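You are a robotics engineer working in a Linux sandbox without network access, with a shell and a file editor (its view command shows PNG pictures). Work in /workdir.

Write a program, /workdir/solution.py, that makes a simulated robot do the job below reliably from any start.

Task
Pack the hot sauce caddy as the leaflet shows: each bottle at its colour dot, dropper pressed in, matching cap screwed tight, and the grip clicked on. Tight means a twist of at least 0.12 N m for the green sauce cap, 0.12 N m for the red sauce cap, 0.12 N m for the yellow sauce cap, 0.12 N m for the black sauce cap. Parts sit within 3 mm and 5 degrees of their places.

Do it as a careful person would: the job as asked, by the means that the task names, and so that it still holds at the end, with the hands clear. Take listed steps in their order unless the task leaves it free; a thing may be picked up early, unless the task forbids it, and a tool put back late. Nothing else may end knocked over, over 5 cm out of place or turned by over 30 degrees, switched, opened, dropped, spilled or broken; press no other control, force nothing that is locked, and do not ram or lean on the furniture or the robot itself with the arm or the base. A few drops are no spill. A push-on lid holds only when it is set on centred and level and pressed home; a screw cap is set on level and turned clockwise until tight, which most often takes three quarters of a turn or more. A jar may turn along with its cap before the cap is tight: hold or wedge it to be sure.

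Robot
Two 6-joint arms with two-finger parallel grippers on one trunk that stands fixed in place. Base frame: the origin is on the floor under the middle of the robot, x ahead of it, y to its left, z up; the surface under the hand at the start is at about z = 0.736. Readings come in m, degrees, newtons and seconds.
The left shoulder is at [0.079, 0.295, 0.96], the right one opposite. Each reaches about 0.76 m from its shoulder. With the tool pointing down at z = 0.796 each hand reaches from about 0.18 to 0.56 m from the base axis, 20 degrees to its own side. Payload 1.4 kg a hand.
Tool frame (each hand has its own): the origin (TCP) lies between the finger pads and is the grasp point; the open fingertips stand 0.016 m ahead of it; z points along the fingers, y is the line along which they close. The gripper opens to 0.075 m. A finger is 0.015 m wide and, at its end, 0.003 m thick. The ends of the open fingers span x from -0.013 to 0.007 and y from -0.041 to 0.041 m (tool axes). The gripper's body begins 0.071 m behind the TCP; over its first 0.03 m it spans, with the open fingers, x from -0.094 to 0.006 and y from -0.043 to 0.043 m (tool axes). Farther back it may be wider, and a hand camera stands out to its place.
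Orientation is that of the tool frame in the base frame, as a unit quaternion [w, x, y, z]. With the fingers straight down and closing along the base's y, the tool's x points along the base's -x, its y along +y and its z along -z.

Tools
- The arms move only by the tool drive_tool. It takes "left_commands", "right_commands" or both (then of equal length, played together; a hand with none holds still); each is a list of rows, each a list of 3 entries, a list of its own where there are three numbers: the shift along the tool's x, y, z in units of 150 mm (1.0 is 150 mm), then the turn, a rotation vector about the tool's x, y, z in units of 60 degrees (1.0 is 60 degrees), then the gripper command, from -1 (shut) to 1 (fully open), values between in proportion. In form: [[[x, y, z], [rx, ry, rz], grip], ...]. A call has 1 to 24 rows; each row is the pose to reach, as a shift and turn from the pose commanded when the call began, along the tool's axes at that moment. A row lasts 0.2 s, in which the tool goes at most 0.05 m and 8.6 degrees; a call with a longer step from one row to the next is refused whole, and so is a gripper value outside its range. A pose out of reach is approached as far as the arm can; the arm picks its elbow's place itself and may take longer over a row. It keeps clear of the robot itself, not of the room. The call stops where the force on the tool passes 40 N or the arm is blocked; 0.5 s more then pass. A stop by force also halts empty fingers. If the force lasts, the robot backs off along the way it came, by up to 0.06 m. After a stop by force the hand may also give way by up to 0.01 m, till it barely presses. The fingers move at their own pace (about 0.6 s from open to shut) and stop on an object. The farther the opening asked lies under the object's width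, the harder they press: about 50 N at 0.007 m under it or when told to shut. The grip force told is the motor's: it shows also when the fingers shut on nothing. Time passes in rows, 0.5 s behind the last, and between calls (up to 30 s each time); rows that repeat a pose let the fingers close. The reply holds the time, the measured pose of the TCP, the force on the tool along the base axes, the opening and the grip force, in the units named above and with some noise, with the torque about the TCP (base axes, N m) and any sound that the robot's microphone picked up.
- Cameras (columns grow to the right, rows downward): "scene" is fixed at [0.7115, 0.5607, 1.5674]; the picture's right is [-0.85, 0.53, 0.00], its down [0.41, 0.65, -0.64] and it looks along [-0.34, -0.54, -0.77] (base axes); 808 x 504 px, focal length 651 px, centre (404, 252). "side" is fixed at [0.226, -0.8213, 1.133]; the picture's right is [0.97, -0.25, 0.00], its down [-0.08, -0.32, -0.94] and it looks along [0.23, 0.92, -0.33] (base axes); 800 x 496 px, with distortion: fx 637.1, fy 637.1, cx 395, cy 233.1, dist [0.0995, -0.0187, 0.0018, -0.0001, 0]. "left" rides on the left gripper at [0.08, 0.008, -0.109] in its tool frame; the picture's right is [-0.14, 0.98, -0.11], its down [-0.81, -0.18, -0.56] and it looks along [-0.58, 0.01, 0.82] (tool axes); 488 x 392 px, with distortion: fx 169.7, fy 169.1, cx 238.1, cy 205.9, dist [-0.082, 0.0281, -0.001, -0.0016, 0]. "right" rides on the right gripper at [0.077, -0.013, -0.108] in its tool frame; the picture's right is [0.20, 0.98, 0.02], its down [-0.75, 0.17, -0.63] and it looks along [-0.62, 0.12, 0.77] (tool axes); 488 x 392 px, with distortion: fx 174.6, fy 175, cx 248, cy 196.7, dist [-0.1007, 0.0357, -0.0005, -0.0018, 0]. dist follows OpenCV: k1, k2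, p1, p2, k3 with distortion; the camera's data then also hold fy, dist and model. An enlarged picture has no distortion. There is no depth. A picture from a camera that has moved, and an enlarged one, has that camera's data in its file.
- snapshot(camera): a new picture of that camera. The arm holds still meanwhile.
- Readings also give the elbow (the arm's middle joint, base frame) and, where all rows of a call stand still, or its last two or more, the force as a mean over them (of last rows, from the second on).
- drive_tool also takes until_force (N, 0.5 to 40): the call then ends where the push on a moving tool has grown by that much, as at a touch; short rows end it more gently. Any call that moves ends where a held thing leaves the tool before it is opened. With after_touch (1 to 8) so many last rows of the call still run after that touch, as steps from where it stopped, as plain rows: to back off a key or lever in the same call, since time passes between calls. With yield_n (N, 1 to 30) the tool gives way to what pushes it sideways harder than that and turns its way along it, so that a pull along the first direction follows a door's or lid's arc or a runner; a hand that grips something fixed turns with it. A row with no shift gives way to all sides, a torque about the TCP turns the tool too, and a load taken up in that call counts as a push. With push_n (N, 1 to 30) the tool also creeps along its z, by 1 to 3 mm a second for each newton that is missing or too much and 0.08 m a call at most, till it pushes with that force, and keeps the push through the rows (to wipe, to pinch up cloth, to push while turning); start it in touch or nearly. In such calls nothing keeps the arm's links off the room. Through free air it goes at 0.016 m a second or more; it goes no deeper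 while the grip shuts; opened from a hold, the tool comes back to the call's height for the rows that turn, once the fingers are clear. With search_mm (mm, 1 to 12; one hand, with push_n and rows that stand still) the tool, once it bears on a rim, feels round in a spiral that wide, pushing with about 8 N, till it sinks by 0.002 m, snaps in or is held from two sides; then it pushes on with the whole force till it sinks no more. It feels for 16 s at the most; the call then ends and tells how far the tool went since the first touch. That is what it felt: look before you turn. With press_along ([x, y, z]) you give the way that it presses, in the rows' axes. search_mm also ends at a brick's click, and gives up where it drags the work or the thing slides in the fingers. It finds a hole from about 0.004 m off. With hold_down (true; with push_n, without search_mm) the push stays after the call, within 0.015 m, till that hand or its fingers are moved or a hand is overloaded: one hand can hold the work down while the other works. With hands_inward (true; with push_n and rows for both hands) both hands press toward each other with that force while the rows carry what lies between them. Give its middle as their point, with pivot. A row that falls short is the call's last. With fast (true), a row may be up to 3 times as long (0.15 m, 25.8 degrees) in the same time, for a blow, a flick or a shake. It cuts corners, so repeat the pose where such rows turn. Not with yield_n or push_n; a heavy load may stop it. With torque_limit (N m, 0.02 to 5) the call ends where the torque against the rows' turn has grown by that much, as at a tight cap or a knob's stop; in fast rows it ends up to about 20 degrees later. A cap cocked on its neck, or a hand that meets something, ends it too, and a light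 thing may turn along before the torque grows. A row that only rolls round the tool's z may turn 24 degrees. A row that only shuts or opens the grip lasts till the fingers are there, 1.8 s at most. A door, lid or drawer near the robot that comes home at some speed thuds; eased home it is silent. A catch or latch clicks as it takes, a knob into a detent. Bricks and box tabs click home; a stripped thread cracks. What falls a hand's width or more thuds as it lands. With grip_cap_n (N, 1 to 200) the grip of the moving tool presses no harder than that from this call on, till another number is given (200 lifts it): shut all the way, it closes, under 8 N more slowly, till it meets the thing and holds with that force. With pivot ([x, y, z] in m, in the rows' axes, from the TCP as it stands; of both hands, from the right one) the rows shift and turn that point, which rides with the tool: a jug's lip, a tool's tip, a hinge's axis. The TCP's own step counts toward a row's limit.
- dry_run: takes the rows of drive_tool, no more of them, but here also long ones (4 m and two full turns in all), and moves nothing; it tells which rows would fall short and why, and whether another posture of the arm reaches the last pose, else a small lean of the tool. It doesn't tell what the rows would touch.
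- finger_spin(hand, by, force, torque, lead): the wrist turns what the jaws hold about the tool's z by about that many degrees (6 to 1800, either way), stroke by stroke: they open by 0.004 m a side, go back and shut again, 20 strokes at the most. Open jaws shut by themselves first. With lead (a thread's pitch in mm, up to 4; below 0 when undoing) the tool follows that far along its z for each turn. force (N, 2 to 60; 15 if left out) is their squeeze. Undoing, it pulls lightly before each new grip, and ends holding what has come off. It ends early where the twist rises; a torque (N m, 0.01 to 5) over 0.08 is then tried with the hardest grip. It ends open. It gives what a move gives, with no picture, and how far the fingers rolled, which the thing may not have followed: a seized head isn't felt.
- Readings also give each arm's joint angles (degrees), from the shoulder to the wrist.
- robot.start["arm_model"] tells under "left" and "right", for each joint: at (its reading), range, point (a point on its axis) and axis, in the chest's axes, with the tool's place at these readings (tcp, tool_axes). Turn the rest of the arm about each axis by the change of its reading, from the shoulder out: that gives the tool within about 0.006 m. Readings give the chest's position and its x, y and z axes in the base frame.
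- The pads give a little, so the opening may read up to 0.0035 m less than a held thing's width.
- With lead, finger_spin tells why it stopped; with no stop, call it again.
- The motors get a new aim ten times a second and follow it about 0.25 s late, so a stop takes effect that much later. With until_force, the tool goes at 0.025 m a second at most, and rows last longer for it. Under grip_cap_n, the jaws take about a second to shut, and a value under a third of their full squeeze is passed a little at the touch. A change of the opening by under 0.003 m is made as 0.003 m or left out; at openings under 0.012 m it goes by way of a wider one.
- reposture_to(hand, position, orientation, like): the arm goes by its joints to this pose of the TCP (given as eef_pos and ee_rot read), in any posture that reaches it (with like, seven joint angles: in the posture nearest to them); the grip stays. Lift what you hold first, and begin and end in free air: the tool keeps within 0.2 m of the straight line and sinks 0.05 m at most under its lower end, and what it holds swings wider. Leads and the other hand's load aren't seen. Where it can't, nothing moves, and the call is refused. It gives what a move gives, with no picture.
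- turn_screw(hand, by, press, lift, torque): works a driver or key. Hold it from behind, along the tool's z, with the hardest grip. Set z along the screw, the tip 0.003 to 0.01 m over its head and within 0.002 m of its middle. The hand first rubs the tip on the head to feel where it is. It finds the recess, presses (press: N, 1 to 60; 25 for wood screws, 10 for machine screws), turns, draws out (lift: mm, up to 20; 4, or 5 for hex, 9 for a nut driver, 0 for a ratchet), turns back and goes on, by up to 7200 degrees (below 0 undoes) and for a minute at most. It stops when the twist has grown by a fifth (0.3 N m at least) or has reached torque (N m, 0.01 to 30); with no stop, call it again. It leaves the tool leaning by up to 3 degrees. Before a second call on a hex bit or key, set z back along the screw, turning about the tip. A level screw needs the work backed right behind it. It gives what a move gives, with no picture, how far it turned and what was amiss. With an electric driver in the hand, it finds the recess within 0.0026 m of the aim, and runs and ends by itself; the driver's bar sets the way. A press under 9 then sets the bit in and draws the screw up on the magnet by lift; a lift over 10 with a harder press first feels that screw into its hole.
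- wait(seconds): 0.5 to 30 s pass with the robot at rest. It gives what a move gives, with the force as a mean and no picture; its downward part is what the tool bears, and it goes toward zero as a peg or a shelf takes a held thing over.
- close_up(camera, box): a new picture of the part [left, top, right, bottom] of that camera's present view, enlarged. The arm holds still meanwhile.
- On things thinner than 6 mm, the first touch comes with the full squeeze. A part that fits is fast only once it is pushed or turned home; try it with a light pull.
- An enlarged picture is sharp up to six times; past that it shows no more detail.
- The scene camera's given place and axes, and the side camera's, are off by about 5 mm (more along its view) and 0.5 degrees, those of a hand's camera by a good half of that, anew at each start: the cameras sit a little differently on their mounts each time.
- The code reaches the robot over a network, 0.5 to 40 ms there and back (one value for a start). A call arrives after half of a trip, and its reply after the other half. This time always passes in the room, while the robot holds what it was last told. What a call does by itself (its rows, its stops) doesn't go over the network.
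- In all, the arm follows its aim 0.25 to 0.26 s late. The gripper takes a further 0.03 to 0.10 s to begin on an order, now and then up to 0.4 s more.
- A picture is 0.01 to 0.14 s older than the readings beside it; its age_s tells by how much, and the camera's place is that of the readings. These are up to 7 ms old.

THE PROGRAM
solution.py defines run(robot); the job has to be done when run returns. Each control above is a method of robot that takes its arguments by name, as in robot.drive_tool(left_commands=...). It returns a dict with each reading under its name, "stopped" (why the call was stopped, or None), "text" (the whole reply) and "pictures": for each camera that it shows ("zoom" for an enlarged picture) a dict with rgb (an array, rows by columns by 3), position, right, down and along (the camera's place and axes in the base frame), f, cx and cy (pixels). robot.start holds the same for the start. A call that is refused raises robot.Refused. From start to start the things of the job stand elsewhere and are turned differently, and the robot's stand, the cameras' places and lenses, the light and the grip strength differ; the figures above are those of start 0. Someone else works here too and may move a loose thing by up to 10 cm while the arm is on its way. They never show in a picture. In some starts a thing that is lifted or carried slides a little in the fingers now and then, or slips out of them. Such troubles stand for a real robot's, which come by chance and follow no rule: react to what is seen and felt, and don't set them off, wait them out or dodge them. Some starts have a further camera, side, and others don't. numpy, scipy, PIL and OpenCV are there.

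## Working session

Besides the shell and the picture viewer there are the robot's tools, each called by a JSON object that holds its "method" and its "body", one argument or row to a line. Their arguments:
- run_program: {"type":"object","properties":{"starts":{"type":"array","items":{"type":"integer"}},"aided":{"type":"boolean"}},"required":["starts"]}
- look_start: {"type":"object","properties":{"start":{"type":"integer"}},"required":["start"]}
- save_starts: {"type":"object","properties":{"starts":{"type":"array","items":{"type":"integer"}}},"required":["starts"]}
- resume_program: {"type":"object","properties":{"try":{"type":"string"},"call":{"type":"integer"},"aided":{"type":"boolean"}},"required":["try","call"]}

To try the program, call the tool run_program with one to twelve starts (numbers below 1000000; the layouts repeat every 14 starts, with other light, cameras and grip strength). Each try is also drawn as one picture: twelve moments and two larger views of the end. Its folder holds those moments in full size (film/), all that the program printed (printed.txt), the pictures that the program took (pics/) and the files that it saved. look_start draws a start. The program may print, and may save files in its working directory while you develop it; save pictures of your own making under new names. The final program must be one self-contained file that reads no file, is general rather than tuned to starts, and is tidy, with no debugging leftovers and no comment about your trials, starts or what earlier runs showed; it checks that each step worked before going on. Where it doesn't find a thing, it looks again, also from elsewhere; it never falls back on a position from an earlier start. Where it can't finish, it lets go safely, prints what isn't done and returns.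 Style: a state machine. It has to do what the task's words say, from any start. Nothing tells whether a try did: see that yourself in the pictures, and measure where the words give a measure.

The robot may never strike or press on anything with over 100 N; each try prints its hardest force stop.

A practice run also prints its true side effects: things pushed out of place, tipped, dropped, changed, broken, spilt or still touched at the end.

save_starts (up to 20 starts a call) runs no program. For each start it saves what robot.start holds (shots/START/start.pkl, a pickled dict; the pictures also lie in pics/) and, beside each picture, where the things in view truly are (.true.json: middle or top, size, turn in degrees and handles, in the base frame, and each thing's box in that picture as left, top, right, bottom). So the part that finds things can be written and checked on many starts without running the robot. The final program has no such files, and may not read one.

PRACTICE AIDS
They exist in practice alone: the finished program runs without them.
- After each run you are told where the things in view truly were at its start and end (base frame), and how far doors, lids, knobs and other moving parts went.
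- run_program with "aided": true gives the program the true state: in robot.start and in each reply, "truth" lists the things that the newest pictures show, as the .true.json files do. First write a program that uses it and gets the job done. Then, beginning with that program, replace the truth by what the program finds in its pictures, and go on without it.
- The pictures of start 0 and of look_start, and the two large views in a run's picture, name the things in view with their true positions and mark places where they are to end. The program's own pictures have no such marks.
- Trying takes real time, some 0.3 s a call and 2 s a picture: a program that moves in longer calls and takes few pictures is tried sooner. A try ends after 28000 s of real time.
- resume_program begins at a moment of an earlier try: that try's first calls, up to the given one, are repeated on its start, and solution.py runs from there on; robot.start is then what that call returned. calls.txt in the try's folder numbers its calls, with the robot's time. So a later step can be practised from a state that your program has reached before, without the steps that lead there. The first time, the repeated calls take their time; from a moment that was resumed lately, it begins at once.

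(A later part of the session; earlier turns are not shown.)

```bash
cd /workdir && cat src/60_plan.py
```

```text
# ---------------------------------------------------------------- planning

ROOMY, TAKING_GAP, LEAVING_GAP, RETURN_GAP = 0.03, 0.016, 0.008, 0.006
STROKE_STEP, RELEASE_COST = 5 * DEG, 40
BEST_REACH = 0.39  # how far ahead both hands have the most freedom at the height of the caps


def lifted(tools, height):
    """Tool poses moved as nearly upward as goes without moving along the line of closing."""
    closing = tools[..., :3, 1]
    return shifted(tools, height * unit(UP - closing * closing[..., 2:]))


def elbow_room(spines, other):
    """How far an arm in each posture is from where the robot would stop it for the other arm's sake."""
    return norm(spines[..., :9, None, :] - other[:8]).min((-1, -2)) - 0.172


def longest_run(flags):
    """The indices of the longest unbroken run of true flags in a ring."""
    breaks = np.flatnonzero(~np.r_[False, flags, flags, False])
    k = np.diff(breaks).argmax()
    return np.arange(breaks[k], breaks[k + 1] - 1) % len(flags)


class Planner:
    """Chooses grasps and paths that the arms can reach and that touch nothing."""

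    def __init__(self, station, without=None):
        self.station, self.without = station, without

    def obstacles(self, arm, ignore=()):
        """The trunk and all that is known but for some parts, the arm's load, and what sits on them."""
        spared = [arm.held, self.without, *ignore]
        return [self.station.trunk] + [part for part in self.station.known() if not part.rides_on(spared)]

    def clearance(self, points, obstacles, pads=0.0, table=True):
        """For each set of points, the least room between them and the table or an obstacle."""
        room = np.minimum(points[..., 2] - self.station.level * table, 2 * ROOMY)
        for body in obstacles:
            sized = body.sized
            box = apply(sized, body.shape.vertices)
            low, high = box.min(0) - 1.4 * ROOMY, box.max(0) + 1.4 * ROOMY
            near = np.nonzero((points[..., 1] > low[1]) & (points[..., 1] < high[1]) & (points[..., 2] < high[2]))
            inside = ((points[near] > low) & (points[near] < high)).all(-1)
            near = tuple(index[inside] for index in near)
            for first in range(0, inside.sum(), 20000):
                some = tuple(index[first:first + 20000] for index in near)
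                room[some] = np.minimum(room[some], body.shape.distance(apply(inv(sized), points[some])))
        return np.minimum((room - pads).min(-1), ROOMY)

    def rate(self, arm, tools, opening, obstacles, lift, most=60):
        """The cost of having the hand at each pose and raising it from there.

        It is infinite where the hand can't be, and for all but the likeliest poses of each row.
        """
        q = arm.rough_solve(np.stack([tools, lifted(tools, lift)]))
        slack, (_, _, elbow, _, yaw, roll) = arm.slack(q), np.moveaxis(q[0], -1, 0)
        cost = np.tensordot((1.5, 0.7), 0.012 / (np.maximum(slack, 0) + 0.012), 1)
        cost += 4 * np.maximum(1.1 - elbow, 0) ** 2 + 0.3 * (yaw - np.pi / 2) ** 2 + 0.25 * (yaw - np.pi / 2) ** 6
        cost += 0.08 * roll ** 2
        for T in self.station.mishaps:
            cost += 2 * np.exp(-np.sum(((tools - T) / [0.6, 0.6, 0.6, 0.05]) ** 2, (-1, -2)))
        cost[slack.min(0) < 0] = np.inf
        cost[cost.argsort().argsort() >= most] = np.inf
        able = np.isfinite(cost)
        points = arm.hand_cloud(q[:, able], opening)
        pads = np.interp(norm(points[0, :1] - tools[able][:1, None, :3, 3]), (0.02, 0.07), (0, 4 * MM))
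        room = self.clearance(points, obstacles, pads).min(0)
        cost[able] += np.where(room > 0, 0.006 / (np.abs(room) + 0.002), np.inf)
        return cost

    def holds(self, arm, part, grasp, poses, gap, lift):
        """For each pose of a part, the cost of the best way to have a grasp on it, and the tool in the part's axes."""
        holds = part.kind.turns @ grasp.tool(part.scale)
        tools, opening = np.asarray(poses)[:, None] @ holds, min(grasp.width * part.scale + gap, WIDEST)
        cost = self.rate(arm, tools, opening, self.obstacles(arm, [part]), lift, 60 // len(poses) + 2)
        lever = np.cross((part.kind.cloud.mean(0) - grasp.point) @ grasp.R, [0, 1, 0])
        cost += (part.kind.weight * tools[..., 2, :3] @ lever / 0.05) ** 2
        return cost.min(1), holds[cost.argmin(1)]

    def transfer(self, part, goals, rise, drop, penalties=0, grasps=None):
        """The arm and grasp that take a part from where it is to the best of some goals, and the cost."""
        best = SimpleNamespace(cost=np.inf)
        for grasp, arm in itertools.product(sorted(grasps or part.kind.grasps, key=lambda g: g.cost), self.station.arms):
            if grasp.cost + np.min(penalties) >= best.cost:
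                break
            (taking,), (hold,) = self.holds(arm, part, grasp, [part.pose], TAKING_GAP, rise)
            if grasp.cost + taking < best.cost:
                cost = grasp.cost + taking + self.holds(arm, part, grasp, goals, LEAVING_GAP, drop)[0] + penalties
                if cost.min() < best.cost:
                    best = SimpleNamespace(cost=cost.min(), arm=arm, hold=hold, width=grasp.width * part.scale,
                                           rise=rise, goal=goals[cost.argmin()])
        return best

    def delivery(self, part):
        """The transfer of a part straight to its seat."""
        rise, drop = (2 * MM, 0.01) if part.entered else (part.kind.rise, part.depth + 0.004)
        capped = any(cap.base is part and cap.tight for cap in self.station.caps)
        goals = shifted(part.seat, part.releases[:, None] * UP)
        return self.transfer(part, goals, rise, drop, RELEASE_COST * part.releases, CAPPED_GRASPS if capped else None)

    def effort(self, part):
        """About what it costs to get a part to its seat, straight or by way of a stop."""
        return min(self.delivery(part).cost, 6 + self.transfer(part, [part.pose], part.kind.rise, 0).cost)

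    def room_for(self, part, poses, others):
        """How far a part would be from the other things at each pose."""
        others = [other for other in others if other is not part]
        return np.concatenate([self.clearance(apply(some, part.kind.cloud * part.scale), others, table=False)
                               for some in np.array_split(poses, len(poses) // 250 + 1)])

    def overhang(self, spots):
        """How far spots lie outside the area that the things on the table span."""
        things = [apply(part.sized, part.shape.vertices) for part in self.station.known() if part.kind is not LEAFLET]
        hull = ConvexHull(np.vstack(things)[:, :2]).equations
        return (spots[:, :2] @ hull[:, :2].T + hull[:, 2]).max(1)

    def berthing(self):
        """The transfer of the caddy to a free place on the table where both hands can work on it."""
        station = self.station
        x, y, yaw = corners(np.arange(-4, 7) / 100, np.arange(-24, 25) / 200, np.arange(-24, 25, 6) * DEG).T
        poses = pose(rot(2, yaw), np.column_stack([x + BEST_REACH, y, 0 * x + station.level]))
        cost = (x / 0.03) ** 2 + (y / 0.08) ** 2 + (yaw / (14 * DEG)) ** 2
        cost += (np.maximum(self.overhang(poses[:, :3, 3]) + 0.03, 0) / 0.01) ** 2
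        cost += np.interp(self.room_for(station.caddy, poses, station.known()), (0, 0.004, 0.012, 0.03), (50, 5, 1, 0))
        chosen = np.argsort(cost)[:30]
        return self.transfer(station.caddy, poses[chosen], 0.018, 0.015, cost[chosen])

    def stops(self, part, shun=()):
        """Poses in which a part can be put aside, about as upright as it is or more so, well away from some parts.

        They are on the bare table or where it or something else has stood.
        """
        station, kind, known, random = self.station, part.kind, self.station.known(), np.random.default_rng(0)
        bare, former = station.workspace(0.035), station.spots + [part.spot()] * (part.frame.parent is station.table)
        places = (bare[self.overhang(bare) < -0.02], known), (former, [other for other in known if other.kind.grasps])
        stops = []
        for rest in [R for R in kind.rests if tilt_of(R) < tilt_of(part.pose) + 20 * DEG]:
            yaws = np.arange(12) * np.pi / 6 if abs(rest[2, 2]) < 0.99 else np.arange(1 if kind.round else 4) * np.pi / 4
            resting, free = np.array([kind.resting(R, part.scale, kind.cloud.mean(0)) for R in rot(2, yaws) @ rest]), []
            for spots, others in places:
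                poses = shifted(resting, np.reshape(spots, (-1, 1, 3))).reshape(-1, 4, 4)
                free += [T for T in poses[self.room_for(part, poses, others) > 0.012]
                         if all(norm((T[:3, 3] - other.centre)[:2]) > 0.125 for other in shun)]
            stops += sorted(free, key=lambda T: abs(T[0, 3] - BEST_REACH) + 0.1 * random.random())[:50]
        return np.array(stops)

    def staging(self, part, shun=()):
        """The transfer of a part to a free spot from which it gets to its seat in one or two more."""
        station, stops = self.station, self.stops(part, shun)
        if not len(stops):
            return SimpleNamespace(cost=np.inf)
        costs = np.array([self.holds(arm, part, grasp, [*stops, part.seat], TAKING_GAP, 0.025)[0] + grasp.cost / 2
                          for grasp, arm in itertools.product(part.kind.grasps, station.arms)])
        hops = (costs[:, :-1, None] + costs[:, None]).min(0) + 2
        onward = np.minimum(hops[:, -1], (hops[:, :-1] + hops[:, -1]).min(1))
        plan = self.transfer(part, stops, part.kind.rise, 0.015, onward)
        if np.isinf(plan.cost) and part.kind.small:
            plan = self.transfer(part, np.array([self.leaning(part, T) for T in stops]), part.kind.rise, 0.015, onward)
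        return plan

    @staticmethod
    def leaning(part, T):
        """A pose from which a small part tips back into a resting one when it is let go."""
        points, leaned = part.kind.cloud * part.scale, T @ pose(lying(25))
        return shifted(leaned, (apply(T, points)[:, 2].min() - apply(leaned, points)[:, 2].min()) * UP)

    def strokes(self, arm, cap, ignore):
        """For each grasp on a cap: tool poses clockwise round the origin, the hand's points and the arm's spine
        when the cap is screwed down, and at which of the poses the hand is free."""
        turns = pose(rot(2, np.arange(0, -2 * np.pi, -STROKE_STEP)))
        places = apply(cap.base.sized, np.outer((SCREWED_DOWN, cap.fitting.height + 3), UP * MM))
        for grasp in CAP_GRASPS:
            tools = turns @ grasp.tool(cap.scale)
            q = arm.rough_solve(shifted(tools, places[:, None]))
            points, free = arm.hand_cloud(q[0], grasp.width * cap.scale + RETURN_GAP), arm.slack(q).min(0) > 0
            free[free] = self.clearance(points[free], self.obstacles(arm, ignore)) > MM
            yield grasp, tools, points, arm.spine(q[0]), free

    def screwing(self, cap):
        """How one hand holds a bottle and the other turns its cap, and the cost."""
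        best, bottle = SimpleNamespace(cost=np.inf), cap.base
        width, tops = SHOULDER_GRASPS[0].width * bottle.scale, [part for part in self.station.parts if part.base is bottle]
        holds = np.array([pose(rot(2, np.arange(72) * 5 * DEG)) @ grasp.tool(bottle.scale) for grasp in SHOULDER_GRASPS])
        for turner, holder in itertools.permutations(self.station.arms):
            costs = self.rate(holder, bottle.pose @ holds, width + TAKING_GAP, self.obstacles(holder, [bottle]), 0.04, 12)
            strokes = list(self.strokes(turner, cap, tops)) if np.isfinite(costs).any() else ()
            for holding, hold in zip(costs[np.isfinite(costs)], holds[np.isfinite(costs)]):
                q = holder.rough_solve(bottle.pose @ hold)
                hand = holder.hand_at(q, width)
                for grasp, tools, points, spines, free in strokes:
                    cost, free = holding + 14 * (grasp.slant - 0.24) ** 2, free & (elbow_room(spines, holder.spine(q)) > 0.01)
                    if cost + 40 / np.clip(free.sum() - 1, 1, 18) < best.cost:
                        free[free] = self.clearance(points[free], hand) > 5 * MM
                        run = longest_run(free)[:19]
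                        if len(run) > 4 and cost + 40 / (len(run) - 1) < best.cost:
                            best = SimpleNamespace(cost=cost + 40 / (len(run) - 1), arm=holder, hold=hold, width=width,
                                                   turner=turner, stroke=tools[run])
        return best

    def vantage(self, arm, points, not_near=()):
        """Joints that keep an arm aside and out of the fixed cameras' sight, with its own camera on the points."""
        station, camera = self.station, self.station.cameras[arm.side]
        x, y, z, yaw, slant, roll = np.random.default_rng(0).uniform(
            (0.2, 0.3, 0.25, -0.8, 0, -0.5), (0.4, 0.53, 0.4, 1.2, 0.9, 1.6), (2500, 6)).T
        q = arm.joints_for(pose(rot(2, yaw * arm.sign) @ DOWN @ rot(1, -slant) @ rot(2, -roll * arm.sign),
                                np.column_stack([x, -y * arm.sign, z + station.level])))
        q = q[(arm.slack(q) > 2 * DEG) & (q[:, 1] > -18 * DEG) & (np.abs(arm.spine(q)[..., 1]).min(1) > 0.29)]
        mount = arm.mount.local()
        in_tool = apply(inv(arm.predict(q)), points)
        local = apply(inv(mount), in_tool)
        pixels = camera.pixels(local)
        seen = ((pixels > 15) & (pixels < camera.size - 15)).all(-1)
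        for body in (*arm.fingers, arm.palm):
            eye, *ends = apply(inv(body.offset), np.vstack([mount[:3, 3], in_tool[seen]]))
            seen[seen] = ~body.shape.hides(np.array(ends), eye, 8 * MM)
        worth = (seen * np.minimum(0.4 / norm(local), 1) ** 2).mean(1)
        for fixed in station.fixed_cameras():
            eye = fixed.frame.world()[:3, 3]
            spine = arm.spine(q) - eye
            aside = np.sum(spine ** 2, -1)[..., None] - (spine @ unit(points - eye).T) ** 2
            worth -= (aside < 0.075 ** 2).any(1).mean(1)
        for eye in not_near:
            worth -= np.exp(-(norm(apply(arm.predict(q), [mount[:3, 3]])[:, 0] - eye) / 0.09) ** 2)
        return q[worth.argmax()]

    def raised(self, arm, q, height, nearer=0.0):
        """Joints that hold the hand higher, and nearer if asked or where the arm's reach ends."""
        T = lifted(arm.predict(q), height)
        inward = unit((arm.base - T[:3, 3]) * [1, 1, 0])
        options = arm.rough_solve(shifted(T, np.arange(nearer, 0.25, 0.005)[:, None] * inward))
        within_reach = arm.elbow(options) > min(arm.elbow(q), arm.LOW[2] + arm.SPARE[2])
        return np.clip(options[np.argmax(within_reach)], arm.LOW + DEG, arm.HIGH - DEG)

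    def waypoints(self, arm, ends):
        """Joints over both ends of a move, and scattered round the way between them."""
        over = [self.raised(arm, q, *detour) for q in ends
                for detour in itertools.product((0.03, 0.06, 0.1, 0.15, 0.21), (0, 0.04))]
        shares, *shifts = np.random.default_rng(len(self.station.mishaps)).uniform(
            (-0.4, -0.12, -0.09, 0), (1.4, 0.09, 0.09, 0.2), (50, 4)).T
        between = arm.predict(ends[0] + np.outer(np.clip(shares, 0, 1), ends[1] - ends[0]))
        return np.vstack([over, np.clip(arm.rough_solve(shifted(between, np.transpose(shifts))),
                                        arm.LOW + arm.SPARE, arm.HIGH - arm.SPARE)])

    def route(self, arm, goal):
        """Joint waypoints to a goal: a short way on which the hand and its load keep well clear of everything."""
        other, ends = self.station.partner(arm), np.array([arm.q, goal])
        obstacles, at_ends = self.obstacles(arm) + other.hand_at(other.q, other.gap), arm.cloud(ends)

        def room(q, points):
            return np.minimum(self.clearance(points, obstacles), elbow_room(arm.spine(q), other.spine(other.q)))

        def toll(a, b):
            q = np.linspace(a, b, int(arm.sweep(a, b) / 0.012) + 2)
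            points = arm.cloud(q)
            free, away = room(q, points), norm(points - at_ends[:, None]).min(-1)
            least = [np.interp(d, (0.02, 0.06, 0.15), (r, max(r, 0), 4 * MM)) for d, r in zip(away, granted)]
            if (free < np.min(least, 0)).any():
                return np.inf
            return 10 * arm.sweep(a, b) * np.mean(np.maximum(1 - free / 0.026, 0) ** 2)

        granted, nodes = np.minimum(room(ends, at_ends) - 2 * MM, 4 * MM), self.waypoints(arm, ends)
        nodes = np.vstack([ends, nodes[room(nodes, arm.cloud(nodes)) > granted.min()]])
        cost, checked = arm.sweep(nodes, nodes[:, None]) + 0.04, np.eye(len(nodes), dtype=bool)
        for _ in range(600):
            remaining, onward = dijkstra(cost * np.where(checked, 1, 1.15), indices=1, return_predecessors=True)
            if np.isinf(remaining[0]):
                break
            way = [0]
            while way[-1] != 1:
                way.append(onward[way[-1]])
            legs = [leg for leg in zip(way, way[1:]) if not checked[leg]]
            if not legs:
                debug("route", arm.side, "cost %.2f" % remaining[0], room(ends, at_ends) / MM, _, np.array(way))  # DEV
                return nodes[way[1:]]
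            a, b = min(legs, key=cost.__getitem__)
            cost[a, b] = cost[b, a] = cost[a, b] + toll(nodes[a], nodes[b])
            checked[a, b] = checked[b, a] = True
        debug("route", arm.side, "NONE", room(ends, at_ends) / MM, _)  # DEV
        raise Trouble(f"the {arm.side} arm has no free way")
```

```bash
cd /workdir && cat src/70_skills.py
```

```text
# ---------------------------------------------------------------- moving, taking and setting down

IN_HAND = np.array([1.5 * MM, 0.4 * MM, 1.5 * MM, 0.7 * DEG, 2.5 * DEG, 0.7 * DEG])
TIGHT = 0.22  # N m; well over what is asked, as the reading is rough


class Worker:
    """The skills that all steps share. One arm works while the other stands aside and watches."""

    def __init__(self, station):
        self.station, self.planner, self.arm, self.turn = station, Planner(station), None, np.eye(4)

    # moving

    def travel(self, arm, goal):
        if arm.lost_aim:
            arm.regain_aim()
        path, pace = [arm.q], 0.025 if arm.held else 0.034
        for q in self.planner.route(arm, goal):
            share = np.linspace(0, 1, int(arm.sweep(path[-1], q) / pace) + 3)[1:, None]
            path += list(path[-1] + (q - path[-1]) * (share - np.sin(2 * np.pi * share) / 10))
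        arm.follow(path)

    def stand_aside(self, arm):
        points = apply(self.station.caddy.pose, corners((-0.07, 0, 0.07), (-0.07, 0, 0.07), (0.05, 0.12, 0.19)))
        self.travel(arm, self.planner.vantage(arm, points))

    def engage(self, arm):
        if self.arm is not arm:
            self.stand_aside(self.station.partner(arm))
        self.arm = arm

    def glide(self, T, pace=0.012, **options):
        """Moves the tool straight to a pose."""
        arm, start = self.arm, self.arm.world()
        turn, shift = to_rotvec(T[:3, :3] @ start[:3, :3].T), T[:3, 3] - start[:3, 3]
        shares = np.linspace(0, 1, int(max(norm(shift), 0.15 * norm(turn)) / pace) + 2)[1:]
        arm.follow([arm.solve(pose(to_matrix(turn * s) @ start[:3, :3], start[:3, 3] + shift * s)) for s in shares],
                   **options)

    def set_fingers(self, opening, force=200):
        self.arm.opening = min(opening, WIDEST)
        self.arm.send([self.arm.q + self.arm.lead(self.arm.q, 0) + self.arm.push] * 5, grip_cap_n=force)

    def let_go(self, rise=0.045):
        """Stops pressing, opens the fingers a little and raises the hand."""
        arm = self.arm
        arm.follow([arm.q] * 2, rest=0)
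        arm.held = None
        self.set_fingers(max(arm.opening, arm.gap + LEAVING_GAP + 2 * MM) if arm.opening < arm.gap else arm.opening)
        self.glide(lifted(arm.world(), 0.02), 0.007)
        arm.follow(np.linspace(arm.q, self.planner.raised(arm, arm.q, rise - 0.02), 3)[1:])

    # seeing

    def sight(self, part, looseness=1.0):
        """Locates a part that may have shifted a little, also by what is fitted to it; tells whether it is there."""
        station = self.station
        play = IN_HAND if part.frame.parent in station.arms else part.play
        tops = [top for top in station.caps + station.droppers if top.base is part and top.fitted][:1]
        for times in (looseness, 3):
            part.frame.loosen(play * times)
            if any(station.look(*tops, part)):
                return True
        return False

    def require(self, *parts, looseness=1.0):
        """Locates parts; for a fitted one that can't be seen, its base will do."""
        for part in parts:
            while not self.sight(part, looseness):
                if not (part.base and part.fitted):
                    raise Trouble(f"the {part} isn't where it was")
                part = part.base

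    # taking

    def grasp(self, part, plan):
        """Brings the open hand over a part, makes sure that the part is still there, and shuts the fingers on it."""
        self.engage(plan.arm)
        arm = self.arm
        arm.opening = min(plan.width + TAKING_GAP, WIDEST)
        self.travel(arm, self.planner.raised(arm, arm.solve(part.pose @ plan.hold), 0.045))
        self.require(part)
        self.glide(lifted(part.pose @ plan.hold, 0.025), 0.008, free=True)
        self.glide(part.pose @ plan.hold, 0.006, free=True)
        if part.kind.small:
            self.require(part, looseness=0.1)
        self.pinch(part, part.pose @ plan.hold, plan.width)
        debug("grasp", versus(self.station, part), "gap %.1f of %.1f" % (arm.gap / MM, plan.width / MM))  # DEV

    def pinch(self, part, tool, width, force=200):
        """Shuts the fingers on a part once the tool has got to a pose."""
        if self.arm.settle(tool, 0.8 * MM, tries=7) > 3.5 * MM:
            raise Trouble(f"the hand doesn't get to the {part}")
        self.set_fingers(0, force)
        if not -4.5 * MM < self.arm.gap - width < 3 * MM:
            raise Trouble(f"the fingers missed the {part}")

    def lift(self, part, plan, rise):
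        """Lifts a part that the fingers have centred between them."""
        arm = self.arm
        T = inv(arm.world()) @ part.pose
        pinch, across = apply(plan.hold, [PAD])[0], unit(plan.hold[:3, 1] * [1, 1, 0])
        pinch -= across * (across @ pinch) * (part.kind is not CADDY)
        R = swing(T[:3, :3] @ across, [0, 1, 0]) @ T[:3, :3]
        T = pose(R, apply(T, [pinch])[0] * [1, 0, 1] - R @ pinch)
        self.station.attach(part, arm, IN_HAND, arm.world() @ T)
        arm.held, arm.width, part.entered = part, arm.gap, False
        if rise:
            self.glide(lifted(arm.world(), rise), 0.006)
        self.require(part, looseness=0)
        debug("held", versus(self.station, part), to_rotvec(part.frame.T[:3, :3] @ R.T) / DEG, (part.frame.T - T)[:3, 3] / MM)  # DEV

    def take(self, part, plan):
        if not np.isfinite(plan.cost):
            raise Trouble(f"no hand can move the {part}")
        self.grasp(part, plan)
        if part.kind in (CADDY, BOTTLE, CAP) and not part.entered:
            self.station.spots.append(part.spot())
        self.lift(part, plan, plan.rise)

    # setting down

    def tool_for(self, goal):
        """The tool pose that puts the held part at a pose."""
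        return goal @ inv(self.arm.held.frame.local())

    def best_turn(self, goals, drop, penalties=0):
        """Which of some goals, and which turn of the held part about its axis, suits the arm best."""
        arm, turns = self.arm, self.arm.held.kind.turns
        cost = self.planner.rate(arm, self.tool_for(np.reshape(goals, (-1, 1, 4, 4)) @ turns), arm.gap + LEAVING_GAP,
                                 self.planner.obstacles(arm), drop, 60 // (len(goals) + 1) + 3)
        if not np.isfinite(cost).any():
            raise Trouble(f"the {arm.held} can't be set down as it is held")
        best = (cost.min(1) + penalties).argmin()
        return best, turns[cost[best].argmin()]

    def put_down(self, goal):
        """Sets the held part down on the table or on a board."""
        station, arm, part = self.station, self.arm, self.arm.held
        goal = inv(station.table.world()) @ goal @ self.best_turn([goal], 0.012)[1]
        self.travel(arm, arm.solve(self.tool_for(shifted(station.table.world() @ goal, 0.018 * UP))))
        self.sight(part)
        goal = station.table.world() @ goal
        self.glide(self.tool_for(shifted(goal, 5 * MM * UP)), 0.005, free=True)
        arm.settle(self.tool_for(shifted(goal, 5 * MM * UP)), 1.5 * MM, self.foot(), tries=4)
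        self.glide(self.tool_for(shifted(goal, -2 * MM * UP)), 0.003)
        station.attach(part, station.table, spread(2, 0, 0, 2) if part.kind in GROUNDED else spread(2, 1, 1, 2), goal)
        self.let_go()
        self.require(part)
        debug("put down", versus(station, part))  # DEV

    def put_aside(self):
        """Puts the held part on the free spot that suits the arm best."""
        stops = self.planner.stops(self.arm.held)
        self.put_down(stops[self.best_turn(stops, 0.012)[0]])

    def foot(self):
        """Points round the lower end of the held part, in the tool's axes."""
        part = self.arm.held
        x, y, _ = part.shape.vertices.max(0) * part.scale
        return apply(part.frame.local(), corners((-x, x), (-y, y), (0,)))

    def over_seat(self, height, aside=(0, 0, 0)):
        """The tool pose that has the held part over its seat."""
        return self.tool_for(self.arm.held.seat @ pose(p=aside + height * UP) @ self.turn)

    def swing_down(self, depth):
        return np.eye(6)[1] * depth / self.arm.levers(self.arm.q, self.foot().mean(0))[1]

    def poise(self, entry, tries=12):
        """Holds the part just off a tool pose, so that the shoulder alone can swing it down there."""
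        arm, foot = self.arm, self.foot()
        q = arm.rough_solve(entry)
        above = arm.predict(q - self.swing_down(2.5 * MM))
        way = unit((apply(above, foot) - apply(arm.predict(q), foot)).mean(0))
        return arm.settle(above, arm.held.fitting.play * MM, foot, 0.8 * way, tries)

    def line_up(self):
        """Holds the part over its seat, by sight."""
        arm, part = self.arm, self.arm.held
        off_divider = part.place * MM * (0, 0.3, 0)
        self.travel(arm, self.planner.raised(arm, arm.solve(self.over_seat(part.depth, off_divider)), 0.018))
        for attempt in range(4):
            self.require(part.base, part, looseness=1 / (1 + 4 * attempt))
            miss = self.poise(self.over_seat(part.depth), 0)
            debug("line_up", "%.2f" % (miss / MM), versus(self.station, part), "||", versus(self.station, part.base))  # DEV
            if miss < 2 * part.fitting.play * MM:
                break
            if not attempt:
                self.glide(self.over_seat(part.depth + 0.009), 0.004, free=True)
            self.poise(self.over_seat(part.depth))

    def peck(self, tries=8):
        """Dips the held part at the opening of its seat, a little elsewhere each time, until it goes in."""
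        arm, part = self.arm, self.arm.held
        for attempt in range(tries):
            aside = part.fitting.play * MM * np.sqrt(max(attempt - 1, 0)) * rot(2, 2.4 * attempt)[:, 0]
            if self.poise(self.over_seat(part.depth, aside)) > 2.5 * MM:
                continue
            for _ in range(2):
                over = part.misfit().above - part.depth
                arm.follow(np.linspace(arm.q, arm.q + self.swing_down(over + 4.5 * MM), 4)[1:])
                debug("peck", attempt, offset(part), "of %.1f" % (part.depth / MM), arm.force)  # DEV
                misfit = part.misfit()
                if misfit.above < part.depth - min(2.5 * MM, 0.35 * part.depth) and misfit.aside < 5 * MM:
                    return
            arm.follow([arm.q - self.swing_down(3.5 * MM)])
        raise Trouble(f"the {part} doesn't enter its seat")

    def press(self, part, most):
        """Presses down on a part; on one that clicks home, harder and harder till it does."""
        arm, clicks = self.arm, part.fitting.clicks
        for force in np.linspace(0, most, most // 3 + 1)[1:] if clicks else [most]:
            arm.follow([arm.q] * 3, arm.exerting(arm.q, -force * UP, part.centre))
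            debug("press %d" % force, offset(part), arm.force, self.station.sounds)  # DEV
            if clicks and any("snap" in sound or "click" in sound for sound in self.station.sounds):
                part.clicked = True
                return

    def insert(self):
        """Puts the held part into its seat and lets go."""
        arm, part = self.arm, self.arm.held
        releases = part.releases
        if part.in_seat():
            best, self.turn = 0, pose(rot(2, heading((inv(part.seat) @ part.pose)[:3, 0])))
        else:
            best, self.turn = self.best_turn(shifted(part.seat, releases[:, None] * UP), part.depth, RELEASE_COST * releases)
            self.line_up()
            self.peck()
        self.station.sounds.clear()
        if part.kind is BOTTLE:
            self.glide(self.over_seat(2.5 * MM), 0.004)
            self.require(part.base, part, looseness=0.5)
            arm.settle(self.over_seat(2.5 * MM), 0.7 * MM, self.foot(), tries=6)
        if not part.fitting.clicks:
            self.glide(self.over_seat(releases[best]), 0.004)
        if not part.fitting.clicks and not best:
            self.glide(self.over_seat(-2 * MM), 0.004)
        if part.fitting.force and not best:
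            self.press(part, part.fitting.force)
        debug("down", offset(part), arm.force)  # DEV
        if part.misfit().above > releases[best] + 0.012:
            raise Trouble(f"the {part} is stuck on its way in")
        self.station.attach(part, part.base.frame, spread(1, 1.5 + 3 * best, 1, 1), shifted(part.pose, -releases[best] * UP))
        part.entered = True
        self.let_go()
        self.require(part.base, part)
        debug("inserted", offset(part), versus(self.station, part), "||", versus(self.station, part.base))  # DEV

    def push_home(self, part):
        """Presses a part that stands in its seat with the tips of the shut fingers."""
        touches = from_above(0, 0, part.kind.height / MM, 0, slants=SLANTS[SLANTS >= 0])
        plan = self.planner.transfer(part, [part.pose], 0.02, 0, grasps=touches)
        if not np.isfinite(plan.cost):
            raise Trouble(f"no hand can press the {part}")
        self.engage(plan.arm)
        arm = self.arm
        arm.opening = 0
        self.travel(arm, self.planner.raised(arm, arm.solve(part.pose @ plan.hold), 0.02))
        self.require(part.base, part)
        self.glide(shifted(part.pose @ plan.hold, 3 * MM * UP), 0.005, free=True)
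        arm.settle(shifted(part.pose @ plan.hold, 3 * MM * UP), 0.6 * MM)
        self.station.sounds.clear()
        self.glide(shifted(part.pose @ plan.hold, -MM * UP), 0.003)
        self.press(part, 33)
        self.let_go()
        part.frame.loosen(spread(0.3, 2, 1, 0))
        self.require(part.base, part)

    # screwing

    def twist(self):
        """The torque about the upright that the tool meets."""
        return np.mean([self.station.call("wait", seconds=0.5)[self.arm.side + "_ft_torque"][2] for _ in range(3)])

    def screw(self, cap, plan):
        """Turns a cap stroke by stroke, with a grip that slips before the thread can strip, till it is tight."""
        station, arm, force, width = self.station, plan.turner, 20, CAP_GRASPS[0].width * cap.scale
        self.arm, arm.opening = arm, width + RETURN_GAP
        stroke = shifted(plan.stroke, cap.pose[:3, 3])
        self.travel(arm, self.planner.raised(arm, arm.solve(stroke[0]), 0.035))
        self.require(cap.base, looseness=0.5)
        stroke = shifted(plan.stroke, cap.pose[:3, 3])
        arm.settle(arm.predict(self.planner.raised(arm, arm.solve(stroke[0]), 0.02)), MM, tries=4)
        self.glide(stroke[0], 0.006, free=True)
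        arm.settle(stroke[0], 0.8 * MM, tries=4)
        arm.follow([arm.solve(T) for T in stroke])
        idle = self.twist()
        for _ in range(int(1500 * DEG / STROKE_STEP / (len(stroke) - 1))):
            arm.follow([arm.solve(T) for T in stroke[::-1]], free=True)
            cap.frame.loosen(spread(0.1, 0.8, 0.1, 0))
            cap.base.frame.loosen(spread(0.7, 0, 0.2, 0))
            station.look(cap)
            stroke = shifted(plan.stroke, cap.pose[:3, 3])
            down = cap.misfit().above < (SCREWED_DOWN + 1.5 - cap.place[2]) * MM * cap.scale
            force += 4 * down
            self.pinch(cap, stroke[0], width, force)
            path = [arm.solve(T) for T in stroke]
            arm.follow(path, [arm.exerting(q, -8 * UP, cap.centre) for q in path])
            twist = arm.torque[2] - idle
            twist = self.twist() - idle if twist > 0.7 * TIGHT else twist
            debug("stroke", offset(cap), "force %d twist %.2f idle %.2f gap %.1f" % (force, twist, idle, arm.gap / MM), arm.force, versus(station, cap).split("|")[-1], versus(station, cap.base).split("|")[-1])  # DEV
            arm.follow([arm.q] * 2, rest=0)
            self.set_fingers(width + RETURN_GAP)
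            if down and twist > TIGHT:
                cap.tight, cap.place[2] = True, SCREWED_DOWN
                break
        self.let_go()
        self.stand_aside(arm)
```

```bash
cd /workdir && cat src/80_job.py
```

```text
# ---------------------------------------------------------------- the job

class State(Enum):
    SURVEY = auto()
    CADDY = auto()
    DOTS = auto()
    DIVIDERS = auto()
    BOTTLES = auto()
    DROPPERS = auto()
    CAPS = auto()
    TIGHTEN = auto()
    GRIP = auto()
    INSPECT = auto()
    RECOVER = auto()
    GIVE_UP = auto()
    DONE = auto()


class Job:
    """The state machine. Each state does one piece of work, checks it, and names the next state."""

    TRIES, TROUBLES = 10, 25

    def __init__(self, robot):
        self.robot, self.station = robot, Station(robot)
        self.worker = Worker(self.station)
        self.planner = self.worker.planner
        self.tries, self.troubles, self.eyes = Counter(), 0, []
        self.berth, self.votes = None, np.zeros((len(CELLS), len(COLOURS)))

    def run(self, state=State.SURVEY):
        while state is not State.DONE:
            checkpoint(self, state)  # DEV
            try:
                state = getattr(self, state.name.lower())()
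            except (Trouble, self.robot.Refused) as trouble:
                print(f"{state.name}: {trouble}")
                debug("TROUBLE", state.name, trouble)  # DEV
                self.troubles += 1
                if state is State.GIVE_UP:
                    break
                state = State.RECOVER if self.troubles < self.TROUBLES else State.GIVE_UP
        print("Not done: " + ", ".join(self.undone()) if self.undone() else "The caddy is packed.")

    def undone(self):
        return [f"{part} (not tight)" if part.fitted else str(part) for part in self.station.parts
                if part.base and not part.done]

    def survey(self):
        """Looks over the table from a new vantage, checks what is known and searches for what isn't."""
        station, worker, first = self.station, self.worker, not self.eyes
        for arm in station.arms:
            arm.opening = arm.opening if arm.held else 0.04
            worker.travel(arm, self.planner.vantage(arm, station.workspace(0.1), self.eyes[-6:]))
            self.eyes.append(arm.mount.world()[:3, 3])
            if first:
                station.calibrate_mount(arm)
        worker.arm = None
        for part in station.known():
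            if part.kind.grasps and part.known and not part.done and part.frame.parent not in station.arms:
                self.check_on(part)
        missing = [part for part in station.parts if not part.found]
        if any(part.kind.grasps for part in missing):
            search = Search(station)
            for part in missing:
                search.find(part)
                debug("found" if part.found else "MISSING", versus(station, part))  # DEV
        again = first and not all(part.found for part in station.parts if part.kind.grasps)
        return State.SURVEY if again else State.CADDY

    def check_on(self, part):
        """Looks for a loose part at and near its last place, and notes if it is gone."""
        station = self.station
        if not self.worker.sight(part):
            part.frame.loosen(spread(5, 4, 0.25 / part.radius, 0.3 / part.radius) * (part.kind not in GROUNDED))
            part.found = station.locate(part, station.photograph(part, []), least=2) > 0
        if part is station.caddy and not part.found and not station.low.entered:
            part.fitted = False
        if part.entered and not (part.found and part.in_seat()):
            part.entered = part.fitted = False
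            station.attach(part, station.table, spread(1, 1, 2, 2))

    def caddy(self):
        """Brings the caddy to where both hands can work on it."""
        caddy, worker = self.station.caddy, self.worker
        if not caddy.found:
            raise Trouble("the caddy isn't in sight")
        if not caddy.fitted:
            if caddy.frame.parent is self.station.table:
                self.berth = self.planner.berthing()
                debug("berth %.1f" % self.berth.cost, self.berth.goal[:3, 3] / MM, heading(self.berth.goal[:3, 0]) / DEG) if np.isfinite(self.berth.cost) else 0  # DEV
                worker.take(caddy, self.berth)
            worker.engage(self.berth.arm)
            worker.put_down(self.berth.goal)
            caddy.fitted, worker.arm = True, None
        return State.DOTS

    def dots(self):
        """Reads the colour dots on the caddy's floor and walls, and so gives each bottle its place."""
        station, caddy = self.station, self.station.caddy
        if any(bottle.place[:2].any() for bottle in station.bottles):
            return State.DIVIDERS
        views = station.photograph(caddy, [])
        for votes, cell in zip(self.votes, CELLS):
            colours = station.colours(apply(caddy.sized, DOTS * (*cell, 1)), views)
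            votes += np.bincount(np.argmax([likeness(colours, colour) for colour in COLOURS], 0), minlength=len(COLOURS))
        orders = sorted((self.votes[order, range(len(order))].sum(), order)
                        for order in itertools.permutations(range(len(CELLS))))
        debug("dots", self.votes.tolist(), orders[-2:])  # DEV
        if orders[-1][0] - orders[-2][0] < 8:
            raise Trouble("the colour dots can't be told apart")
        for bottle, k in zip(station.bottles, orders[-1][1]):
            bottle.place[:2] = np.multiply(CELLS[k], (DOT_X, DOT_Y))
        return State.DIVIDERS

    def dividers(self):
        return State.DIVIDERS if self.fit_next([self.station.low, self.station.tall]) else State.BOTTLES

    def bottles(self):
        return State.BOTTLES if self.fit_next(self.easiest_first(self.station.bottles)) else State.DROPPERS

    def droppers(self):
        return State.DROPPERS if self.fit_next(self.easiest_first(self.station.droppers)) else State.CAPS

    def caps(self):
        if any(cap.fitted and not cap.tight for cap in self.station.caps):
            return State.TIGHTEN
        return State.CAPS if self.fit_next(self.easiest_first(self.station.caps)) else State.GRIP

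    def tighten(self):
        """One hand holds a bottle while the other screws its cap tight."""
        worker, cap = self.worker, next(cap for cap in self.station.caps if cap.fitted and not cap.tight)
        self.count_try(cap)
        bottle, plan = cap.base, self.planner.screwing(cap)
        if not np.isfinite(plan.cost):
            raise Trouble(f"the hands can't get at the {cap}")
        debug("screwing", cap, plan.turner.side, "cost %.1f slant %.0f stroke %d" % (plan.cost, 180 - tilt_of(plan.stroke[0]) / DEG, 5 * len(plan.stroke) - 5))  # DEV
        worker.grasp(bottle, plan)
        worker.screw(cap, plan)
        worker.arm = plan.arm
        worker.let_go()
        worker.require(bottle.base, bottle)
        self.judge(bottle)
        return State.BOTTLES

    def grip(self):
        return State.GRIP if self.fit_next([self.station.grip]) else State.INSPECT

    def inspect(self):
        """With the hands clear, checks once more what may have shifted."""
        station, worker = self.station, self.worker
        for arm in station.arms:
            worker.stand_aside(arm)
        worker.sight(station.caddy)
        for part in (station.tall, station.grip, *station.bottles):
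            if worker.sight(part):
                self.judge(part)
        return State.DIVIDERS if self.undone() else State.DONE

    def recover(self):
        """Frees the hands, the upper one first, and notes what they have lost."""
        station, worker = self.station, self.worker
        station.call("wait", seconds=1)
        station.mishaps += [worker.arm.world()] if worker.arm else []
        for arm in sorted(station.arms, key=lambda arm: -arm.world()[2, 3]):
            worker.arm, part = arm, arm.held
            arm.regain_aim()
            if part and arm.gap < min(0.5 * arm.width, 3 * MM):
                debug("LOST", part)  # DEV
                station.attach(part, station.table, spread(1, 1, 1, 1))
                part.found, arm.held = False, None
            if not arm.held:
                worker.let_go()
            elif part.base and part.in_seat():
                worker.glide(shifted(arm.world(), (part.depth + 0.008 - part.misfit().above) * UP), 0.005)
            if arm.held and self.tries[part] % 3 == 2:
                worker.put_aside()
            if station.caddy.found:
                worker.stand_aside(arm)
        return State.SURVEY

    def give_up(self):
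        """Lets go safely and takes the hands clear."""
        for arm in sorted(self.station.arms, key=lambda arm: -arm.world()[2, 3]):
            self.worker.arm = arm
            arm.regain_aim()
            self.worker.put_aside() if arm.held else self.worker.let_go()
            self.worker.stand_aside(arm)
        return State.DONE

    # fitting one part

    @staticmethod
    def easiest_first(parts):
        return sorted(parts, key=lambda part: (not isinstance(part.frame.parent, Arm), not part.entered, not part.found,
                                               tilt_of(part.pose) > 10 * DEG, part.centre[0]))

    def count_try(self, part):
        self.tries[part] += 1
        if self.tries[part] > self.TRIES:
            self.troubles = self.TROUBLES
            raise Trouble(f"the {part} has been tried too often")

    def fit_next(self, parts):
        """Has one go at the first of some parts that isn't in its place; tells whether there was one."""
        worker, part = self.worker, next((part for part in parts if not part.fitted), None)
        if not part:
            return False
        self.count_try(part)
        if not part.found:
            raise Trouble(f"the {part} isn't in sight")
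        if part.entered and part.fitting.clicks:
            worker.push_home(part)
        elif self.fetch(part):
            worker.insert()
        self.judge(part)
        return True

    def fetch(self, part):
        """Takes a part so that it can go to its seat, or else makes that easier; tells which."""
        worker, planner = self.worker, self.planner
        for arm in self.station.arms:
            if arm.held:
                worker.engage(arm)
                if arm.held is part:
                    return True
                worker.put_aside()
        direct = planner.delivery(part)
        if direct.cost > 4 and self.make_way(part):
            return False
        plan = direct if direct.cost < 7 or part.entered else min(direct, planner.staging(part), key=lambda p: p.cost)
        debug("fetch", part, "direct %.1f plan %.1f" % (direct.cost, plan.cost), *((plan.arm.side, plan.hold[:3, 3] / MM, "slant %.0f" % (180 - tilt_of(plan.hold) / DEG), "goal", plan.goal[:3, 3] / MM, "%.0f" % (tilt_of(plan.goal) / DEG)) if np.isfinite(plan.cost) else ()))  # DEV
        worker.take(part, plan)
        if plan is not direct:
            worker.put_down(plan.goal)
        return plan is direct

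    def make_way(self, part):
        """Moves a loose neighbour aside if a part is much easier to take without it; tells whether it did."""
        station, effort = self.station, self.planner.effort(part)
        for other in station.known():
            loose = other.base and not other.entered and other not in (part, station.tall, station.low)
            if loose and norm((other.centre - part.centre)[:2]) < 0.14:
                if Planner(station, without=other).effort(part) < min(effort - 2.5, 0.7 * effort):
                    plan = self.planner.staging(other, shun=(part, station.caddy))
                    debug("make way", other, plan.cost)  # DEV
                    if np.isfinite(plan.cost):
                        self.worker.take(other, plan)
                        self.worker.put_down(plan.goal)
                        return True
        return False

    def judge(self, part):
        """Notes whether a part sits well, and if so, ties it to its seat."""
        misfit, seat = part.misfit(), part.seat
        home = part.clicked or misfit.above < (0.9 if part.fitting.clicks else 2.4) * MM
        part.entered = part.entered and part.in_seat()
        centred = misfit.aside < np.interp(self.tries[part], (3, 8), (2 * MM, 2.8 * MM))
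        part.fitted = part.entered and home and centred and misfit.tilt < 4 * DEG
        debug("judge", part, part.fitted, offset(part))  # DEV
        if part.fitted and part.kind is not TALL_DIVIDER:
            aside = (inv(seat) @ part.pose)[:3, 3] * [1, 1, 0] * (part.kind is BOTTLE)
            self.station.attach(part, part.base.frame, part.play / 3, seat @ pose(p=aside))
        elif not part.entered:
            self.station.attach(part, self.station.table, spread(1, 1, 1, 1))


def run(robot):
    Job(robot).run()
```

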